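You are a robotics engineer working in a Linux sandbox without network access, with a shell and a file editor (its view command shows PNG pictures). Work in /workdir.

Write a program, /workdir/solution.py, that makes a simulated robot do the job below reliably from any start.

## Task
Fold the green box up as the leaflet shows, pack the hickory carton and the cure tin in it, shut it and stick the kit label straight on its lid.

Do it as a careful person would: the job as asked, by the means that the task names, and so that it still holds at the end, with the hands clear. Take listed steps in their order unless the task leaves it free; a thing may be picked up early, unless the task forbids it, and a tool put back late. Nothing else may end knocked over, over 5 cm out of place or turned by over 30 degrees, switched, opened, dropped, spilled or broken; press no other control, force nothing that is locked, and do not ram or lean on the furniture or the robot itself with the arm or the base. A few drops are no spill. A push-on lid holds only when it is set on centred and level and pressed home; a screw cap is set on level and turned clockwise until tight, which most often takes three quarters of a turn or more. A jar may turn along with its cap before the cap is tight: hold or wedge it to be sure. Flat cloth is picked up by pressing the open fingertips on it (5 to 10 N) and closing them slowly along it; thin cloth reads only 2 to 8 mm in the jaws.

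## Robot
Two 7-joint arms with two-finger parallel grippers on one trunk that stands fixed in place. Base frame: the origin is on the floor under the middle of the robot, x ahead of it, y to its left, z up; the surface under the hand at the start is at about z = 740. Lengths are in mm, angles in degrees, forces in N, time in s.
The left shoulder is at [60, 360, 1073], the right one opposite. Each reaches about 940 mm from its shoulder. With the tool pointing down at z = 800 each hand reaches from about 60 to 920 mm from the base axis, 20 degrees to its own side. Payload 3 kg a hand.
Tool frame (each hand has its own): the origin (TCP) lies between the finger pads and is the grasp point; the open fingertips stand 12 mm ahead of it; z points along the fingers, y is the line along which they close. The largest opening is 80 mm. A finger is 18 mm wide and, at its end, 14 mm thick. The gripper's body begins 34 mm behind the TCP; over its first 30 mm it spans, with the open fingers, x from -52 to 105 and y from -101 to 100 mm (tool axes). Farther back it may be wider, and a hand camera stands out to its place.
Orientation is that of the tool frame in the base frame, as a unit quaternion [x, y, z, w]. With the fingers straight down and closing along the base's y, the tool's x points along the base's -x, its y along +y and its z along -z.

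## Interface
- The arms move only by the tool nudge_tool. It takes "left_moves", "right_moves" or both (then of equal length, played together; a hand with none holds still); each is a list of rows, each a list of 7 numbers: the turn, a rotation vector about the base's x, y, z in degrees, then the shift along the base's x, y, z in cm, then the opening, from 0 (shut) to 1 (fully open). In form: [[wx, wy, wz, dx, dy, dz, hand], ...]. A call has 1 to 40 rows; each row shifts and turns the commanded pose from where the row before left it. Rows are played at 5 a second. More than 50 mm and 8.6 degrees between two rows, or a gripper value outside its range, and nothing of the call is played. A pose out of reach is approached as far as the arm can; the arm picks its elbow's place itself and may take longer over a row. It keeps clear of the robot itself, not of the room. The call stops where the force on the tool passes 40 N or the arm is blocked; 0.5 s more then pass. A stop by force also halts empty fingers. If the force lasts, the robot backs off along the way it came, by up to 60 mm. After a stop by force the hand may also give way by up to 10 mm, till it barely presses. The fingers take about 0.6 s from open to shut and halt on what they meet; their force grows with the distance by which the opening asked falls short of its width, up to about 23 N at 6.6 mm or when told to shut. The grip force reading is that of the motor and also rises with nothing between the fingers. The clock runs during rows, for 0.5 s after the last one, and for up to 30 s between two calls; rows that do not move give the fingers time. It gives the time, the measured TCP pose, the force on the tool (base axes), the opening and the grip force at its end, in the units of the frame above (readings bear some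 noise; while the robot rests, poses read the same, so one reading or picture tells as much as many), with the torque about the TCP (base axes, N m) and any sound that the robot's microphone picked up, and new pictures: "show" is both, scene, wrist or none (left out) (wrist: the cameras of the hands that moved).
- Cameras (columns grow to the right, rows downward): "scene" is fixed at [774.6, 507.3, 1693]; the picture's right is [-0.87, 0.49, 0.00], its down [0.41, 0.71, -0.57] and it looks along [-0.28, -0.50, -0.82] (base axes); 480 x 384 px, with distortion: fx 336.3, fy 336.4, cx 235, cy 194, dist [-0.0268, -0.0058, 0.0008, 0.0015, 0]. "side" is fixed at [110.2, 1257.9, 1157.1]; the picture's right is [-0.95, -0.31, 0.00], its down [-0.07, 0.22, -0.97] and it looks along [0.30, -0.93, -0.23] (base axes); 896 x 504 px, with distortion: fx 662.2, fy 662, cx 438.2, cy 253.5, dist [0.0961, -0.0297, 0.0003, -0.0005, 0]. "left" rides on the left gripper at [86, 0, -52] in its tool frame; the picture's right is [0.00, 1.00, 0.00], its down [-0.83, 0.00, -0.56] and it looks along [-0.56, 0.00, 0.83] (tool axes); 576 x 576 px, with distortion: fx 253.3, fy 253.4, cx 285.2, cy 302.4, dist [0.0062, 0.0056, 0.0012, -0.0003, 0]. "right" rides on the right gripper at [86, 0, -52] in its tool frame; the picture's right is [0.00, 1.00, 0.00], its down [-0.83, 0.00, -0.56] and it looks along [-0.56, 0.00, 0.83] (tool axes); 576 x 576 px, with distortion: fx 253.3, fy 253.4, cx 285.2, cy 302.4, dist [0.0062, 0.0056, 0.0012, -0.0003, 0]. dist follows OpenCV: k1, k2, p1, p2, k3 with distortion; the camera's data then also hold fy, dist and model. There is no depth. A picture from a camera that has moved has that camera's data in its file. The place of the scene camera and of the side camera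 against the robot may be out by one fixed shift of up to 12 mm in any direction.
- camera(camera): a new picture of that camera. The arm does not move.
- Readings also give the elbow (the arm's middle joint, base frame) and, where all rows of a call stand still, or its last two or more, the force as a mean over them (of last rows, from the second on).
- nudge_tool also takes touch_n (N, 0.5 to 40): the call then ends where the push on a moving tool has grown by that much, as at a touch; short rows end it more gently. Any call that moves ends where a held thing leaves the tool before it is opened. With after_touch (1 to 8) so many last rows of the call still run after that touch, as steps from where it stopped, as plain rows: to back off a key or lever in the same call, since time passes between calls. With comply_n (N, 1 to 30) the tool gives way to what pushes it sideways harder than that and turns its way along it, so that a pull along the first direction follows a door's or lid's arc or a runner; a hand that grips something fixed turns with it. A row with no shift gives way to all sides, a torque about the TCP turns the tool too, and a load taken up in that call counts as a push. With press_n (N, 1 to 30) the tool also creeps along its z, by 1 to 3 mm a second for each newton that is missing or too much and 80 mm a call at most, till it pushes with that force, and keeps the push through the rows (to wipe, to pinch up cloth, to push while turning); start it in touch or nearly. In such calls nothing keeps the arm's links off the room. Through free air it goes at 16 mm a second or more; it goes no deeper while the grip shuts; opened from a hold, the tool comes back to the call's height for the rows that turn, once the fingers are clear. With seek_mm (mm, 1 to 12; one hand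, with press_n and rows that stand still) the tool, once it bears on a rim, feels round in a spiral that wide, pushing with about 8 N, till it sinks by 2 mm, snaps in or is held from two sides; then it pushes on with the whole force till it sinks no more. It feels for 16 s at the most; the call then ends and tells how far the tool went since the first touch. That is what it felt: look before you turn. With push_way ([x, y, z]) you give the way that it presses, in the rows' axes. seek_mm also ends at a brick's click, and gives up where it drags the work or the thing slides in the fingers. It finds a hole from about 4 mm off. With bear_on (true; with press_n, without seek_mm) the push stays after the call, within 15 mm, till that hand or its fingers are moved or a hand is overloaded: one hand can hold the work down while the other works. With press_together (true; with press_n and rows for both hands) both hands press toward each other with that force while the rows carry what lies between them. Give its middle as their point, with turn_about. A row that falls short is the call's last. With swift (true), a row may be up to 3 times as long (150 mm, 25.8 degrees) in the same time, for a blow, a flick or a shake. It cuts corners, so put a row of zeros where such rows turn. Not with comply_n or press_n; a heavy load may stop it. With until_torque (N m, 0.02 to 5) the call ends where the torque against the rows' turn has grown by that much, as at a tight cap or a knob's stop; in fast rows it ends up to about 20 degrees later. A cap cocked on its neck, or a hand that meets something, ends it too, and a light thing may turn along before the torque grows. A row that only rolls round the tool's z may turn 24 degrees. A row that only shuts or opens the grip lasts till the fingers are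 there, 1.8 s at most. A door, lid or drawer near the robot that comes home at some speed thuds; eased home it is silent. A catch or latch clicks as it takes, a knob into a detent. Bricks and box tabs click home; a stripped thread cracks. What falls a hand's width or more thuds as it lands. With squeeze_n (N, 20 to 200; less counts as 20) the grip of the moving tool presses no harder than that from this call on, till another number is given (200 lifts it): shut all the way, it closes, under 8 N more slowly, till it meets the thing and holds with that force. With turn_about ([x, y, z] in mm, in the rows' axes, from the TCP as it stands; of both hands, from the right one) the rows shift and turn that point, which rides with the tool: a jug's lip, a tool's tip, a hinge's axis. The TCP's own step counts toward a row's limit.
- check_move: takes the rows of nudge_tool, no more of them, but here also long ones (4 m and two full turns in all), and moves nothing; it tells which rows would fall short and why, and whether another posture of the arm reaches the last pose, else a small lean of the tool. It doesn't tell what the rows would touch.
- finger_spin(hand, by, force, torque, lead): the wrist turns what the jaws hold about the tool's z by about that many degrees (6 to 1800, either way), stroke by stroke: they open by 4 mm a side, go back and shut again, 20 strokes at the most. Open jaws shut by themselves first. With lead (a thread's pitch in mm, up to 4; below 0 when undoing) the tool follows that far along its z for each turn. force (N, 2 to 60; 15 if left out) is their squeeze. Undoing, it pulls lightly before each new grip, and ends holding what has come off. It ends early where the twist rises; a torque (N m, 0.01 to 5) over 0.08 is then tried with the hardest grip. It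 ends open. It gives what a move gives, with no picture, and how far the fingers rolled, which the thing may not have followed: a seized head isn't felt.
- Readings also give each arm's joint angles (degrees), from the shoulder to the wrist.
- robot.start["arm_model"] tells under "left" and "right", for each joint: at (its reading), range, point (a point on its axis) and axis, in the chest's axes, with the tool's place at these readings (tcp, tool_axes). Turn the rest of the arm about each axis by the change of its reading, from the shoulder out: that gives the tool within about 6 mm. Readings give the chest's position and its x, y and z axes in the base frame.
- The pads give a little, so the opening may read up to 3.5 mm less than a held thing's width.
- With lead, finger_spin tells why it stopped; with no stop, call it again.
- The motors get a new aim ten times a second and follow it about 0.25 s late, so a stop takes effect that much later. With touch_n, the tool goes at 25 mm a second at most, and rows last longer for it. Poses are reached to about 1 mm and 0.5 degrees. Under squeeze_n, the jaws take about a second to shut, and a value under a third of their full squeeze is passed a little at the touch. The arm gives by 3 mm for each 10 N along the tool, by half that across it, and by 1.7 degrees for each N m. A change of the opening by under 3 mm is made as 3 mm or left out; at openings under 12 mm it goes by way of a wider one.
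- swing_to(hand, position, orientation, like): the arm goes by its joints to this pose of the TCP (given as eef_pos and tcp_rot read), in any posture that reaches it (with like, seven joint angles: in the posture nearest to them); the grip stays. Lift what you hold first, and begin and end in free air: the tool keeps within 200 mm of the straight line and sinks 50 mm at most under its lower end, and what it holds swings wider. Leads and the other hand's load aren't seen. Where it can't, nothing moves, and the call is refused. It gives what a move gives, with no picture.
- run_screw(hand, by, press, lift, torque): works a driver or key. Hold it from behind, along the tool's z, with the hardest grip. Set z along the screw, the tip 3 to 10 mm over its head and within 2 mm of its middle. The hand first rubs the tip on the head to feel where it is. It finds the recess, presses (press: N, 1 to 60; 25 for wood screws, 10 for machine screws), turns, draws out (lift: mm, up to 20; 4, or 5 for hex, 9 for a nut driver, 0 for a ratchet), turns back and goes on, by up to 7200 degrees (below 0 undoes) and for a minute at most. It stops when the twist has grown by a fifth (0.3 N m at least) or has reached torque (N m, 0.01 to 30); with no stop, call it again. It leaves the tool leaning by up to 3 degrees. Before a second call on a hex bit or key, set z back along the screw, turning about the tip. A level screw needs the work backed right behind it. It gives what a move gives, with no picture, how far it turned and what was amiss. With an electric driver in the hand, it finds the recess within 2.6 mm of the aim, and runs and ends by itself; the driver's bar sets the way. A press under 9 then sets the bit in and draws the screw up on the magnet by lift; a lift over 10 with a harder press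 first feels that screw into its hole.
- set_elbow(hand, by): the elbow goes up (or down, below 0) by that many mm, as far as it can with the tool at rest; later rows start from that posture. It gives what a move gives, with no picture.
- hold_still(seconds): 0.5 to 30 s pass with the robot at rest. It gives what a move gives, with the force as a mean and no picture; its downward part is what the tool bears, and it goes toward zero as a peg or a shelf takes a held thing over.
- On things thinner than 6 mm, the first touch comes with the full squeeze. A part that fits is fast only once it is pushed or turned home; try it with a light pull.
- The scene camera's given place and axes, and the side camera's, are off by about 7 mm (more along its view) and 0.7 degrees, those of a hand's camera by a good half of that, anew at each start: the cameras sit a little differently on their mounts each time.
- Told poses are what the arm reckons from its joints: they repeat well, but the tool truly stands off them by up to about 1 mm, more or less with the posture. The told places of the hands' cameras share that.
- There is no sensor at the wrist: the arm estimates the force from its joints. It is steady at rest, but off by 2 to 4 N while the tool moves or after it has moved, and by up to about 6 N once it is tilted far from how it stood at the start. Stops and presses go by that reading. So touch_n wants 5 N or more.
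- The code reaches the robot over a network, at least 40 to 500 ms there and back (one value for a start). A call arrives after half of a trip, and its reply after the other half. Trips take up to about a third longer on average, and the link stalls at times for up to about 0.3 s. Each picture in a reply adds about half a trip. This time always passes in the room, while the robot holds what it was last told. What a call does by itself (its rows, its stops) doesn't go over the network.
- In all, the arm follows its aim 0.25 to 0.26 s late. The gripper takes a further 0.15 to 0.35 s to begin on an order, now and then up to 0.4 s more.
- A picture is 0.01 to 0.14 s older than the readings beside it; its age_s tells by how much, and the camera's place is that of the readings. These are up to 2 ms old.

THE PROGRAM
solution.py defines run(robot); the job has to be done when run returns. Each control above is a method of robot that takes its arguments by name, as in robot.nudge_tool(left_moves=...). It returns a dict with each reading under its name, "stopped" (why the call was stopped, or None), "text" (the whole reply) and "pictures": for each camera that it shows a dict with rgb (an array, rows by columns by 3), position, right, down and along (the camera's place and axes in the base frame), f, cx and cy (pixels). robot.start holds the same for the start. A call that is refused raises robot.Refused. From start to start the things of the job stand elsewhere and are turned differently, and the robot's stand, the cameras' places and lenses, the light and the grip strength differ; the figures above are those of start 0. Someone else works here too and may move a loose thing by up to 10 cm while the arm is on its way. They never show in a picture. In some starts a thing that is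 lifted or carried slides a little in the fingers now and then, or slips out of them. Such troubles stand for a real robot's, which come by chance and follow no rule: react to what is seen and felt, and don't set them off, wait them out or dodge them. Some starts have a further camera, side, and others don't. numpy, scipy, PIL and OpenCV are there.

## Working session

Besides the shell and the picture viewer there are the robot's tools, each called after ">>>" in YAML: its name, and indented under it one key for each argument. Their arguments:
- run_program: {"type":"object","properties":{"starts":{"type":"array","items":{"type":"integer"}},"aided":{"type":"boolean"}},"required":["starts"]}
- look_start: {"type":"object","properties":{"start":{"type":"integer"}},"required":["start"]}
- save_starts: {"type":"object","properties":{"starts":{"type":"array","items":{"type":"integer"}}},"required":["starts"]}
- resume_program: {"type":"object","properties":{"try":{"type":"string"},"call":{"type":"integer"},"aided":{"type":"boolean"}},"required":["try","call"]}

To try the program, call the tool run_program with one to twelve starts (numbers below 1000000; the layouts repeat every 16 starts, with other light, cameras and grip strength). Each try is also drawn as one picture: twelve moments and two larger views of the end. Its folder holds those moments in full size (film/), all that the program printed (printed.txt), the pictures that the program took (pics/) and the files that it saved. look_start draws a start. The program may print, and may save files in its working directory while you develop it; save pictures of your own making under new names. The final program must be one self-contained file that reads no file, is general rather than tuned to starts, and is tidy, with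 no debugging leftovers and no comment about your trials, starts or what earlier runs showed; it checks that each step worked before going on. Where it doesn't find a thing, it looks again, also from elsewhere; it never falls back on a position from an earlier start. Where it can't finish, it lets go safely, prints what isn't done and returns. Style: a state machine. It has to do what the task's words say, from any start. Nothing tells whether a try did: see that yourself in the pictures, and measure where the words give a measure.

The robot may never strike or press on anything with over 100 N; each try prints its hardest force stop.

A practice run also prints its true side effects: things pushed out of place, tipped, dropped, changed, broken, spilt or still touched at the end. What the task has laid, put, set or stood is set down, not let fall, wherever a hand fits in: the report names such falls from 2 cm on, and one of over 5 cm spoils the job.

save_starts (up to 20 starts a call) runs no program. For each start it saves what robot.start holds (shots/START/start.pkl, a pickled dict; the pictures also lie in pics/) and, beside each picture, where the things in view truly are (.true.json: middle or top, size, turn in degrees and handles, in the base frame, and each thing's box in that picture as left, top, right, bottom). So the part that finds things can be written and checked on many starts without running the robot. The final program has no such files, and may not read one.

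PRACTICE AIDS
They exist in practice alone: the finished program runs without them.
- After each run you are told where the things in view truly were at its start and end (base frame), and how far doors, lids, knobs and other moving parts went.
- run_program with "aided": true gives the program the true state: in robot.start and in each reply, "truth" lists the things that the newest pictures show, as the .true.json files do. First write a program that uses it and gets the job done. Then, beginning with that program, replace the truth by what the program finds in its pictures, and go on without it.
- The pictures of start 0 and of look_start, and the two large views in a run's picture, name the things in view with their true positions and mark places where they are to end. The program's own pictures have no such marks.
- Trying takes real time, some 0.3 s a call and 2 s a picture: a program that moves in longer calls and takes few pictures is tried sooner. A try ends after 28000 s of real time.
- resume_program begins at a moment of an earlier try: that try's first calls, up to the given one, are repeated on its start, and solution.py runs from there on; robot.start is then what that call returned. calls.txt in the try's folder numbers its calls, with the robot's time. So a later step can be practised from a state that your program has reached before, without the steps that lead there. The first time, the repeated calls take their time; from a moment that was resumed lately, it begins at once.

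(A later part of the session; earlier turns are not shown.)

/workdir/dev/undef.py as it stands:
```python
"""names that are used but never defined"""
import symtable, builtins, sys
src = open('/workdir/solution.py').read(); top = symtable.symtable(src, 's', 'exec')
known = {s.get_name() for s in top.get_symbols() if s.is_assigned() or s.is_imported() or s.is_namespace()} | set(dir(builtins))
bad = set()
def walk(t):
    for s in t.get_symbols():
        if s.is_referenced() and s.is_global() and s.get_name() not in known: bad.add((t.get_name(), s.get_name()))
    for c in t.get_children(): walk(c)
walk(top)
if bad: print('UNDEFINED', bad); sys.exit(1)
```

```bash
cd /workdir && wc -l src/*.py dev/dbg.py && cat mk.sh && cat src/a_core.py
```

```text
   261 src/a_core.py
   215 src/b_model.py
   436 src/c_vision.py
   159 src/d_plan.py
   437 src/e_folds.py
   488 src/f_job.py
   111 dev/dbg.py
  2107 total
#!/bin/bash
# mk.sh [CHEAT=1] [STOP_AT=name] [FIRST=name] [MAX_TROUBLE=n] [BLOB=path] [X=extra.py]
cd /workdir; CHEAT=0; STOP_AT=; FIRST=; MAX_TROUBLE=99; BLOB=/dev/null; X=/dev/null
for a in "$@"; do eval "$a"; done
{ cat src/*.py; echo; echo "CHEAT=$CHEAT; STOP_AT='$STOP_AT'; FIRST='$FIRST'; MAX_TROUBLE=$MAX_TROUBLE; BLOB='$(cat $BLOB)'"; cat $X dev/dbg.py; } > solution.py
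python3 -m py_compile solution.py && python3 dev/undef.py && echo built
"""Fold a roll-end mailer box, pack it, shut it and label it with two arms.

Lengths are in mm and angles in degrees. Heights count from the table top. The box frame has its
origin in the middle of the floor, u to the right, v toward the lid and z up.
"""
import re
from collections import Counter, namedtuple
from itertools import product

import cv2
import numpy as np
from scipy import ndimage
from scipy.spatial.transform import Rotation

TABLE_Z = 740.0
LEFT, RIGHT = -1, 1
SIDES = (LEFT, RIGHT)
HAND = {LEFT: "left", RIGHT: "right"}
SHOULDER = {side: np.array([60.0, -360.0 * side]) for side in SIDES}
X, Y, Z = np.eye(3)


class Trouble(Exception):
    """A step did not go as planned; it may be tried again."""


# ---------------------------------------------------------------- geometry

def vec(*values):
    return np.array(values, float)


def sin(angle):
    return np.sin(np.radians(angle))


def cos(angle):
    return np.cos(np.radians(angle))


def wrap(angle, period=360):
    return (angle + period / 2) % period - period / 2


def unit(v):
    return v / np.maximum(np.linalg.norm(v, axis=-1, keepdims=True), 1e-9)


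def rot(axis, angle):
    return Rotation.from_rotvec(axis * angle, degrees=True)


def placed(pose, points):
    """Points of the frame pose = (x, y, yaw) in table coordinates."""
    return rot(Z, pose[2]).apply(points) + vec(pose[0], pose[1], 0)


def local(pose, points):
    """Table points in the frame pose = (x, y, yaw)."""
    return rot(Z, -pose[2]).apply(points - vec(pose[0], pose[1], 0))


def upright(heading):
    """Fingers straight down, the hand camera standing out toward heading (0 is +x or +u)."""
    return rot(Z, heading) * rot(X, 180)


TABLE = vec(0, 0, 0)
OUTWARD = upright(0)       # right hand: camera away from the box, jaws along v
FORWARD = upright(-90)     # camera before the box, jaws along u

# A waypoint: the middle of the fingertips, the tool's turn and the jaw gap. None keeps the last.
Way = namedtuple("Way", "tip turn gap", defaults=(None, None, None))
STILL = Way()


def way(tip, turn, gap=None, spot=(0, 0, 0)):
    """The waypoint that puts spot (tool axes, from the middle of the fingertips) at tip."""
    return Way(vec(*tip) - turn.apply(spot), turn, gap)


def jaws(gap):
    return Way(gap=gap)


def moved(w, *shift):
    return w._replace(tip=w.tip + vec(*shift))


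def drawn_back(w, distance):
    return w._replace(tip=w.tip - w.turn.apply(Z) * distance)


def swung(w, pivot, axis, angle):
    turn = rot(axis, angle)
    return Way(pivot + turn.apply(w.tip - pivot), turn * w.turn, w.gap)


def straightened(turn):
    """The nearest turn with the fingers straight down."""
    axis = turn.apply(Z)
    return rot(unit(np.cross(axis, -Z)), np.degrees(np.arccos(np.clip(-axis[2], -1, 1)))) * turn


def cornered(turn, toward):
    """Tilts the tool slightly, so that only the fingertips' corner on that side can touch the table."""
    x, y, _ = np.sign(turn.inv().apply(toward))
    return turn * rot(vec(y, -x, 0), 1.8)


def mirrored(side, w):
    """Waypoints are written for the right side of the box; this gives them for either side."""
    if side == RIGHT or w.tip is None:
        return w
    turn = np.diag([-1, 1, 1]) @ w.turn.as_matrix() @ np.diag([1, -1, 1])
    return Way(w.tip * vec(-1, 1, 1), Rotation.from_matrix(turn), w.gap)


# ---------------------------------------------------------------- arms

class Arms:
    """Both arms, moved through waypoints that are given in self.frame."""

    TIP = 12.0  # the fingertips stand this far ahead of the tool's origin
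    UPPER_ARM_ROLL = 8.0

    def __init__(self, robot):
        self.robot = robot
        self.reading = robot.start
        self.frame = TABLE
        self.asked_gap = {side: min(80.0, self.gap(side)) for side in SIDES}
        self.aim = dict.fromkeys(SIDES)
        self.bearing = {}  # the force with which a resting hand keeps pressing down
        self.clicks = 0

    def gap(self, side):
        return self.reading[HAND[side] + "_finger_gap"]

    def pinches(self, side):
        return self.asked_gap[side] == 0 and self.gap(side) > 0.8

    def force(self, side):
        return rot(Z, -self.frame[2]).apply(self.reading[HAND[side] + "_force"])

    def on_table(self, side):
        turn = Rotation.from_quat(self.reading[HAND[side] + "_tcp_rot"])
        tip = vec(*self.reading[HAND[side] + "_eef_pos"]) + turn.apply(Z) * self.TIP - Z * TABLE_Z
        return Way(tip, turn, self.gap(side))

    def at(self, side):
        """Where the hand is, as a waypoint."""
        tip, turn, _ = self.on_table(side)
        return Way(local(self.frame, tip), rot(Z, -self.frame[2]) * turn)

    def _keys(self, side, path, length, loaded):
        """Where the hand starts, then the path at a given length, in table coordinates and with nothing left out."""
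        start = self.aim[side] if loaded and self.aim[side] else self.on_table(side)
        keys = [start._replace(gap=self.asked_gap[side])]
        for w in path + path[-1:] * (length - len(path)):
            old = keys[-1]
            keys.append(Way(old.tip if w.tip is None else placed(self.frame, w.tip),
                            old.turn if w.turn is None else rot(Z, self.frame[2]) * w.turn,
                            old.gap if w.gap is None else float(np.clip(w.gap, 0, 80))))
        return keys

    def _rows(self, keys, step, angle):
        """The rows for each hand, and for each row the number of the key that it leads to."""
        rows, targets = {side: [] for side in keys}, []
        for index in range(1, min(map(len, keys.values()))):
            legs, count = {}, 1
            for side in keys:
                old, new = keys[side][index - 1:index + 1]
                shift = new.tip - old.tip - (new.turn.apply(Z) - old.turn.apply(Z)) * self.TIP
                twist = (new.turn * old.turn.inv()).as_rotvec(degrees=True)
                legs[side] = np.r_[twist, shift / 10]
                count = max(count, int(np.ceil(max(np.linalg.norm(shift) / step, np.linalg.norm(twist) / angle))))
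            for side, leg in legs.items():
                rows[side] += [[*map(float, leg / count), keys[side][index].gap / 80]] * count
            targets += [index] * count
        return rows, targets

    def _play(self, keys, step, angle, options):
        """Gives why the move was stopped, or None, and the number of the key that it was making for."""
        rows, targets = self._rows(keys, step, angle)
        for first in range(0, len(targets), 40):
            part = {HAND[side] + "_moves": rows[side][first:first + 40] for side in keys}
            extra = {k: v for k, v in options.items() if k != "show" or first + 40 >= len(targets)}
            try:
                self.reading = self.robot.nudge_tool(**part, **extra)
            except self.robot.Refused as refusal:
                raise Trouble(f"move refused: {refusal}") from refusal
            for side in keys:
                self.asked_gap[side] = 80 * part[HAND[side] + "_moves"][-1][6]
            self.clicks += self.reading["text"].count("click")
            if stopped := self.reading["stopped"]:
                row = re.search(r"row (\d+)", stopped)
                return stopped, targets[min(first + (int(row[1]) if row else 40), len(targets)) - 1]
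            if "out of reach" in self.reading["text"]:
                return "out of reach", targets[-1]
        return None, targets[-1]

    def both(self, paths, step=30, angle=7, loaded=False, giving=False, **options):
        """Play {side: waypoints} together. Gives True where the move ended at an asked touch.

        A loaded hand goes on from its last aim, not from where the load has pushed it. What is
        giving may collapse in the jaws, which ends the move early but is no trouble. After one
        jolt, as when a fingertip catches on the table, the rest of the move is still played.
        """
        length = max(map(len, paths.values()))
        keys = {side: self._keys(side, path, length, loaded) for side, path in paths.items()}
        for side in paths:
            self.aim[side] = None
            self.bearing.pop(side, None)
        stopped, target = self._play(keys, step, angle, options)
        if stopped and "passed its limit" in stopped and "other arm" not in stopped:
            for side, force in list(self.bearing.items()):
                self.press(side, force, rows=6, bear_on=True)
            keys = {side: [self.on_table(side)] + keys[side][target:] for side in keys}
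            stopped, _ = self._play(keys, step, angle, options)
        if stopped == "out of reach":
            if max(np.linalg.norm(self.on_table(side).tip - keys[side][-1].tip) for side in keys) < 12:
                return False
        elif stopped and ("as much as was asked" in stopped or giving and "left the tool" in stopped):
            return True
        if stopped:
            self.bearing.clear()
            raise Trouble(stopped)
        if options.get("bear_on"):
            self.bearing.update(dict.fromkeys(paths, options["press_n"]))
        elif "press_n" not in options:
            self.aim.update({side: keys[side][-1] for side in keys})
        return False

    def one(self, side, path, **options):
        return self.both({side: path}, **options)

    def sided(self, side, path, **options):
        """Play a path that is written for the right hand with either hand, mirrored."""
        return self.one(side, [mirrored(side, w) for w in path], **options)

    def ease_in(self, side, path):
        """Go slowly where nothing should be in the way."""
        if self.one(side, path, step=5, touch_n=10):
            raise Trouble(f"the {HAND[side]} hand has met something")

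    def press(self, side, force, rows=4, path=(), **options):
        self.one(side, [*path] + [STILL] * rows, press_n=force, push_way=[0, 0, -1], **options)

    def unwind(self, side, slack=20):
        """In free air: where the upper arm or the wrist has left its usual posture, bring it back."""
        hand = HAND[side]
        angles, (x, y, z) = self.reading[hand + "_joint angles"], self.reading[hand + "_eef_pos"]
        if abs(angles[2] - self.UPPER_ARM_ROLL) > slack or abs(angles[4]) > 100 or angles[5] < 0:
            bearing = side * np.degrees(np.arctan2(y - SHOULDER[side][1], x - SHOULDER[side][0]))
            like = [bearing - self.UPPER_ARM_ROLL, 10, self.UPPER_ARM_ROLL, angles[3], 0, 50, angles[6]]
            try:
                self.reading = self.robot.swing_to(hand=hand, position=[x, y, z], like=list(map(float, like)),
                                                   orientation=self.reading[hand + "_tcp_rot"])
            except self.robot.Refused:
                return
            self.aim[side] = None
```

```bash
cd /workdir && cat src/b_model.py && cat src/d_plan.py
```

```text
# ---------------------------------------------------------------- the box

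CARD = 3.0
HALF_U, HALF_V = 108.2, 66.6   # the floor's creases
WALL_U = 105.0                 # the ears' creases, and the middle of a rolled side wall
WALL_HEIGHT = 65.0
LID_U, LID_LENGTH = 97.0, 129.4

# name: parent, a point on the crease, the way from the crease into the panel, outline when flat
MIDDLE_PANELS = {
    "floor": (None, (0, 0), (0, 1), [(108.2, -66.6), (108.2, 66.6)]),
    "front": ("floor", (0, -66.6), (0, -1), [(105, -131.6), (105, -66.6)]),
    "back": ("floor", (0, 66.6), (0, 1), [(105, 66.6), (105, 131.6)]),
    "lid": ("back", (0, 131.6), (0, 1), [(97, 131.6), (97, 261)]),
    "tuck": ("lid", (0, 261), (0, 1), [(92, 261), (92, 303), (85, 314.5), (73, 319.8)]),
}
SIDE_PANELS = {
    "outer": ("floor", (108.2, 0), (1, 0), [(108.2, -67.5), (173.3, -67.5), (173.3, 67.5), (108.2, 67.5)]),
    "rim": ("outer", (173.3, 0), (1, 0), [(173.3, -63), (180.1, -63), (180.1, 63), (173.3, 63)]),
    "inner": ("rim", (180.1, 0), (1, 0), [(180.1, -63), (243, -60.4), (243, 60.4), (180.1, 63)]),
    "front ear": ("front", (105, 0), (1, 0), [(105, -129.3), (142, -126.6), (167, -113.5), (167, -70), (105, -70)]),
    "back ear": ("back", (105, 0), (1, 0), [(105, 70), (167, 70), (167, 113.5), (142, 126.6), (105, 129.3)]),
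    "wing": ("lid", (97, 0), (1, 0), [(97, 133.5), (113, 139), (130, 153), (153, 189), (153, 235), (97, 254.7)]),
}


class Panel:
    """A convex piece of the blank, with points along its outline."""

    def __init__(self, parent, crease, outward, outline):
        self.parent = parent
        self.pivot = vec(*crease, CARD / 2)
        self.axis = np.cross(vec(*outward, 0), Z)
        self.corners = np.array([(u, v, CARD / 2) for u, v in outline])
        self.rim, self.rim_out, self.normals = outline_points(self.corners)
        self.rim_along = np.cross(Z, self.rim_out)
        self.offsets = np.sum(self.normals * self.corners, axis=1)


def outline_points(corners, spacing=7):
    """Points along a level anticlockwise outline, their outward normals, and the sides' normals."""
    sides = np.roll(corners, -1, axis=0) - corners
    normals = unit(np.cross(sides, Z))
    points, outs = [], []
    for corner, side, normal in zip(corners, sides, normals):
        count = max(1, int(np.linalg.norm(side) / spacing))
        points += [corner + side * (k + 0.5) / count for k in range(count)]
        outs += [normal] * count
    return np.array(points), np.array(outs), normals


def build_panels():
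    def flipped(outline):
        return [(-u, v) for u, v in reversed(outline)]

    panels = {name: Panel(parent, crease, outward, half + flipped(half))
              for name, (parent, crease, outward, half) in MIDDLE_PANELS.items()}
    for side in SIDES:
        for name, (parent, (u, v), _, outline) in SIDE_PANELS.items():
            panels[name, side] = Panel(parent if parent in MIDDLE_PANELS else (parent, side), (side * u, v),
                                       (side, 0), outline if side == RIGHT else flipped(outline))
    return panels


PANELS = build_panels()
SLOT = {name: 3 + k for k, name in enumerate(list(PANELS)[1:])}
RIM_OWNER = np.concatenate([np.full(len(panel.rim), SLOT.get(name, 0)) for name, panel in PANELS.items()])
LARGE_CREASES = ["front", "back", "lid", "tuck", ("outer", LEFT), ("outer", RIGHT)]


def fold_matrix(axis, angle):
    cross = np.array([[0, -axis[2], axis[1]], [axis[2], 0, -axis[0]], [-axis[1], axis[0], 0]])
    return np.eye(3) + sin(angle) * cross + (1 - cos(angle)) * cross @ cross


class Box:
    """The box as a vector: x, y, yaw and the fold angle of each crease."""

    def __init__(self, state):
        self.state = np.array(state, float)
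        self.last_seen = self.state.copy()
        self.firm = set()  # creases that the rolled walls have locked square

    @classmethod
    def flat(cls, pose):
        return cls(np.r_[pose, np.zeros(len(SLOT))])

    @property
    def pose(self):
        return self.state[:3]

    def __getitem__(self, crease):
        return self.state[SLOT[crease]]

    def __setitem__(self, crease, angle):
        self.state[SLOT[crease]] = angle

    def lock(self, side):
        self.firm |= {"front", "back"} | {(name, side) for name in SIDE_PANELS if name != "wing"}
        for crease in self.firm:
            self[crease] = 90

    def frames(self):
        """For each panel, the turn and shift that take it from the flat blank to its place."""
        frames = {}
        for name, panel in PANELS.items():
            if panel.parent is None:
                frames[name] = fold_matrix(Z, self.state[2]), vec(*self.state[:2], 0)
            else:
                turn, shift = frames[panel.parent]
                fold = fold_matrix(panel.axis, self[name])
                frames[name] = turn @ fold, shift + turn @ (panel.pivot - fold @ panel.pivot)
        return frames

    @property
    def lid_slope(self):
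        """The lid's angle over the table: 0 when flat behind the box, 180 when shut."""
        return self["back"] + self["lid"]

    def hulls(self):
        return [PANELS[name].corners @ turn.T + shift for name, (turn, shift) in self.frames().items()]

    def rims(self, eye):
        """Outline points of the faces that are turned to the eye, their normals and tangents."""
        points, outs, tangents = [], [], []
        for name, (turn, shift) in self.frames().items():
            panel = PANELS[name]
            facing = np.clip((eye - shift) @ turn[:, 2] / 20, -1, 1)
            points.append(panel.rim @ turn.T + shift + turn[:, 2] * facing * CARD / 2)
            outs.append(panel.rim_out @ turn.T)
            tangents.append(panel.rim_along @ turn.T)
        return np.vstack(points), np.vstack(outs), np.vstack(tangents)

    def contrast(self, view, points, outs, tangents):
        """The image to search, the points with no card behind them, and those with card far behind."""
        distance = np.linalg.norm(points - view.eye, axis=1)
        across = unit(np.cross(points - view.eye, tangents))
        across *= (np.sign(np.sum(across * outs, axis=1)) * np.maximum(distance / 100, 4))[:, None]
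        shows = self.depth(view.eye, unit(points - outs - view.eye)) > distance - 5
        beyond = self.depth(view.eye, unit(points + across - view.eye))
        return view.greenness, shows & np.isinf(beyond), shows & (beyond > distance + 10)

    def depth(self, eye, rays):
        """How far each ray goes before it meets the card."""
        nearest = np.full(len(rays), np.inf)
        for name, (turn, shift) in self.frames().items():
            panel = PANELS[name]
            origin, along = (eye - shift) @ turn, rays @ turn
            slope = np.where(np.abs(along[:, 2]) < 1e-6, 1e-6, along[:, 2])
            for face in (0, CARD):
                reach = (face - origin[2]) / slope
                spots = origin + along * reach[:, None]
                inside = (spots @ panel.normals.T < panel.offsets + 1.3).all(axis=1)
                nearest = np.where(inside & (reach > 0), np.minimum(nearest, reach), nearest)
        return nearest


# ---------------------------------------------------------------- the other things

def block(xs, ys, zs):
    return np.array([(x, y, z) for x in xs for y in ys for z in zs], float)


def slab(length, width, bottom, top):
    return block((-length / 2, length / 2), (-width / 2, width / 2), (bottom, top))


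def is_pink(view):
    red, green, blue = np.moveaxis(view.rgb, 2, 0)
    return (red - green > 4 + 0.07 * red) & (blue - green > -0.25 * (red - green)) & (green > 0.4 * red)


def is_orange(view):
    red, green, blue = np.moveaxis(view.rgb, 2, 0)
    return (red - blue > 6 + 0.3 * red) & (np.abs((red + blue) / 2 - green) < 0.25 * (red - blue))


Item = namedtuple("Item", "name size colour")
CARTON = Item("hickory carton", (110, 52, 21), is_orange)
TIN = Item("cure tin", (90, 54, 21), is_pink)
ITEMS = (CARTON, TIN)

# How an item lies: its pose, and its length, width and height that way up.
Lie = namedtuple("Lie", "pose size")

LABEL_WIDTH, LABEL_LENGTH = 76.0, 114.0
FEEDER_HEIGHT = 75.0
FEEDER = block((-60, 60), (-33, 85), (0, FEEDER_HEIGHT))  # in the label's frame; the label juts out toward -y


class Label:
    """The label on a plane, given by its turn and origin: x, y, yaw and height. Its long side is its own y."""

    CORNERS = block((-1, 1), (-1, 1), [0])[[0, 2, 3, 1]] * vec(LABEL_WIDTH, LABEL_LENGTH, 0) / 2
    RIM, OUTS, _ = outline_points(CORNERS, 4)

    def __init__(self, pose, height, plane=(Rotation.identity(), 0)):
        self.state = np.r_[pose, height]
        self.plane = plane

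    @property
    def pose(self):
        return self.state[:3]

    def rims(self, _eye):
        turn, origin = self.plane
        points, outs = placed(self.pose, self.RIM) + Z * self.state[3], rot(Z, self.state[2]).apply(self.OUTS)
        return turn.apply(points) + origin, turn.apply(outs), turn.apply(np.cross(Z, outs))

    def contrast(self, view, points, outs, _tangents):
        beside = view.sample(view.light, view.project(points + 8 * outs)[None])[0]
        dark = beside < 0.6 * view.table_light
        return view.light, dark, np.zeros_like(dark)


# ---------------------------------------------------------------- where things go

WORK_YAW = -90.0        # the front wall faces the robot
MIDDLE = vec(0, 60, 0)  # of the flat blank
CAGES = (("front", "back"), ("front", "tuck"), ("front", "wing"), ("wing", "wing"))


def label_hand(label):
    """The hand that gets at the label's free end, and how far it has to lean to its own side for that."""
    distance = {side: np.linalg.norm(placed(label.pose, -26 * Y)[:2] - SHOULDER[side]) for side in SIDES}
    side = RIGHT if distance[RIGHT] > 355 else LEFT
    return side, np.clip((distance[side] - 750) / 2.5, 0, 30)


class Places:
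    """The poses of the box for the parts of the job, given the table's near edge and the label on its feeder."""

    def __init__(self, edge, label):
        feeder = placed(label.pose, outline_points(FEEDER[[0, 4, 6, 2]])[0])

        def off_feeder(x, y, room, v=-30):
            """This pose, or one farther left, so that the right hand has room beside the box at v."""
            beside = feeder[np.abs(feeder[:, 0] - x - v) < 110, 1]
            return vec(x, max([y, *(beside + room)]), WORK_YAW)

        x = float(np.clip(500, edge + 85, edge + 235))
        self.flat = vec(edge + 165, 120, WORK_YAW)
        self.back = off_feeder(min(x, edge + 175), 120, 365)  # to raise the back wall
        self.work = {LEFT: vec(x, 120, WORK_YAW), RIGHT: off_feeder(x, 205, 410)}  # for a hand beside that side
        self.shut = off_feeder(x, 50, 235, 100) if label_hand(label)[0] == RIGHT else vec(x, 20, -70)


def in_reach(side, points, nearest=310):
    """Whether the hand gets to these points with its fingers down."""
    distance = np.linalg.norm(points[..., :2] - SHOULDER[side], axis=-1)
    return (distance > nearest) & (distance < 785)


def hand_footprint(heading):
    """Points round the hand's body and camera, seen from above, from the middle of the fingertips."""
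    points = [(x, y, 0) for x in (-31, 31) for y in (-100, -50, 0, 50, 100)] + [(-52, 0, 0), (70, 0, 0), (106, 0, 0)]
    return upright(heading).apply(points)


def finger_extent(turn, normal):
    """How far the shut fingers stand out from their middle along a level direction."""
    return 9 * np.abs(normal @ turn.apply(X)) + 14 * np.abs(normal @ turn.apply(Y))


def slide_paths(start, goal):
    """Ways for the flat blank, as poses: over to where it can turn freely, round, and on to its goal."""
    turn = wrap(goal[2] - start[2])
    first, last = placed(start, MIDDLE) + Z * start[2], placed(goal, MIDDLE) + Z * (start[2] + turn)
    paths = []
    for nearer in (0, 25, 50, 75, 100):
        pivot = last - X * nearer
        keys = [first, pivot - Z * turn, pivot, last] if abs(turn) > 45 or nearer else [first, last]
        path = np.vstack([first] + [np.linspace(old, new, int(np.linalg.norm((new - old) / (20, 20, 5))) + 2)[1:]
                                    for old, new in zip(keys, keys[1:])])
        paths.append(path - rot(Z, path[:, 2:]).apply(MIDDLE))
    return paths


def notch(kind, side):
    """An inner corner of the blank's outline: a point and an outward normal for each of its edges."""
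    edges = {"front": (((167, -80, 0), X), ((180, -66, 0), -Y)),
             "back": (((167, 80, 0), X), ((180, 66, 0), Y)),
             "wing": (((142, 126.6, 0), vec(0.073, 0.997, 0)), ((130, 153, 0), vec(0.843, -0.539, 0))),
             "tuck": (((95, 280, 0), X), ((97, 254.7, 0), vec(0.332, 0.943, 0)))}[kind]
    return [(vec(*point) * (side, 1, 1), normal * (side, 1, 1)) for point, normal in edges]


def in_notch(edges, poses, turn, play):
    """Where the shut fingers stand in a notch of the blank at these poses, play away from both edges."""
    yaws = rot(Z, poses[:, 2:])
    normals = np.stack([yaws.apply(normal) for _, normal in edges], axis=1)
    points = np.stack([yaws.apply(point) + poses * (1, 1, 0) for point, _ in edges], axis=1)
    levels = np.sum(normals * points, axis=2) + finger_extent(turn, normals) + play
    return np.linalg.solve(normals[..., :2], levels[..., None])[..., 0] @ np.eye(2, 3)


def run_lengths(flags):
    """For each entry, how many in a row are set from there on."""
    stops = np.where(np.r_[flags, False], len(flags), np.arange(len(flags) + 1))
    return np.minimum.accumulate(stops[::-1])[:0:-1] - np.arange(len(flags))


def cages_along(path, room):
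    """Cover a path with cages: a finger of each hand in two opposite notches of the blank.

    Gives, for each stretch, {side: (notch, turn)} and its poses. The last may end short of the goal.
    """
    options = []
    for (near, far), flip, order in product(CAGES, SIDES, (1, -1)):
        notches = dict(zip(SIDES, (notch(near, flip), notch(far, -flip))[::order]))
        turns, lengths, tips = {}, {}, {}
        for side in SIDES:
            turns[side], runs = [], []
            for heading in (180, 150, 210, 120, 240, 180 + 90 * side):
                tips[side] = in_notch(notches[side], path, upright(heading), 6)
                clearance = room.clearance(tips[side][:, None] + hand_footprint(heading)).min(axis=1)
                turns[side].append(upright(heading))
                runs.append(run_lengths(in_reach(side, tips[side]) & (clearance > 5)))
            lengths[side] = np.array(runs)
        across = unit(tips[LEFT] - tips[RIGHT])[:, 1]
        length = np.min([run_lengths(across > cos(58))] + [lengths[side].max(axis=0) for side in SIDES], axis=0)
        options.append((length + 0.3 * np.maximum(across, 0) + 0.5 * (far != "wing"), notches, turns, lengths))
    stretches, first = [], 0
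    while first < len(path) - 1:
        merit, notches, turns, lengths = max(options, key=lambda option: option[0][first])
        count = int(merit[first])
        if count < 2:
            break
        cage = {side: (notches[side], turns[side][np.argmax(lengths[side][:, first] >= count)]) for side in SIDES}
        stretches.append((cage, path[first:first + count]))
        first += count - 1
    return stretches


def next_cage(paths, room):
    """The first stretch of the best of these paths; None if the hands cannot get at the blank."""
    def cost(plan):
        rank, stretches = plan
        return np.linalg.norm((stretches[-1][1][-1] - paths[rank][-1]) / (8, 8, 1)) + len(stretches) + 0.3 * rank

    plans = [(rank, stretches) for rank, path in enumerate(paths) if (stretches := cages_along(path, room))]
    return min(plans, key=cost)[1][0] if plans else None


def work_area(start, places):
    """The cells that the blank, the box and the hands beside them will pass over."""
    poses = np.vstack(slide_paths(start, places.flat)[::2] + [places.back])
    hulls = [hull for pose in poses for hull in Box.flat(pose).hulls()]
    hulls.append(placed(places.work[LEFT], block((-345, 120), (-75, 135), [0])))
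    hulls.append(placed(places.work[RIGHT], block((-150, 205), (-140, 300), [0])))
    return ndimage.distance_transform_edt(~Plan.cover(hulls)) * Plan.CELL < 30


def footprint(lie, margin=0):
    return placed(lie.pose, slab(lie.size[0] + 2 * margin, lie.size[1] + 2 * margin, 0, 0))


def parking_place(lie, banned, room, edge):
    """The nearest pose at which an item is out of the way and the left hand has room; or None."""
    grid = Plan.grid(0)
    usable = in_reach(LEFT, grid, 370) & in_reach(LEFT, grid + 20 * X) & (grid[..., 1] > 0)
    usable &= (grid[..., 0] > edge + 75) & (grid[..., 0] < edge + 480)
    best = np.inf, None
    for heading in (90, 135, 180, 225):
        covered = correlate(banned.astype(np.float32), Plan.stencil([slab(*lie.size[:2], 0, 0)], heading, 80))
        spots = grid[usable & (covered < 0.5)]
        clearance = room.clearance(spots[:, None] + hand_footprint(heading)).min(axis=1)
        costs = np.linalg.norm(spots[:, :2] - lie.pose[:2], axis=1) + 10 * np.maximum(60 - clearance, 0)
        costs[clearance < 10] = np.inf
        if len(costs) and costs.min() < best[0]:
            best = costs.min(), vec(*spots[np.argmin(costs), :2], heading)
    return best[1]
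```

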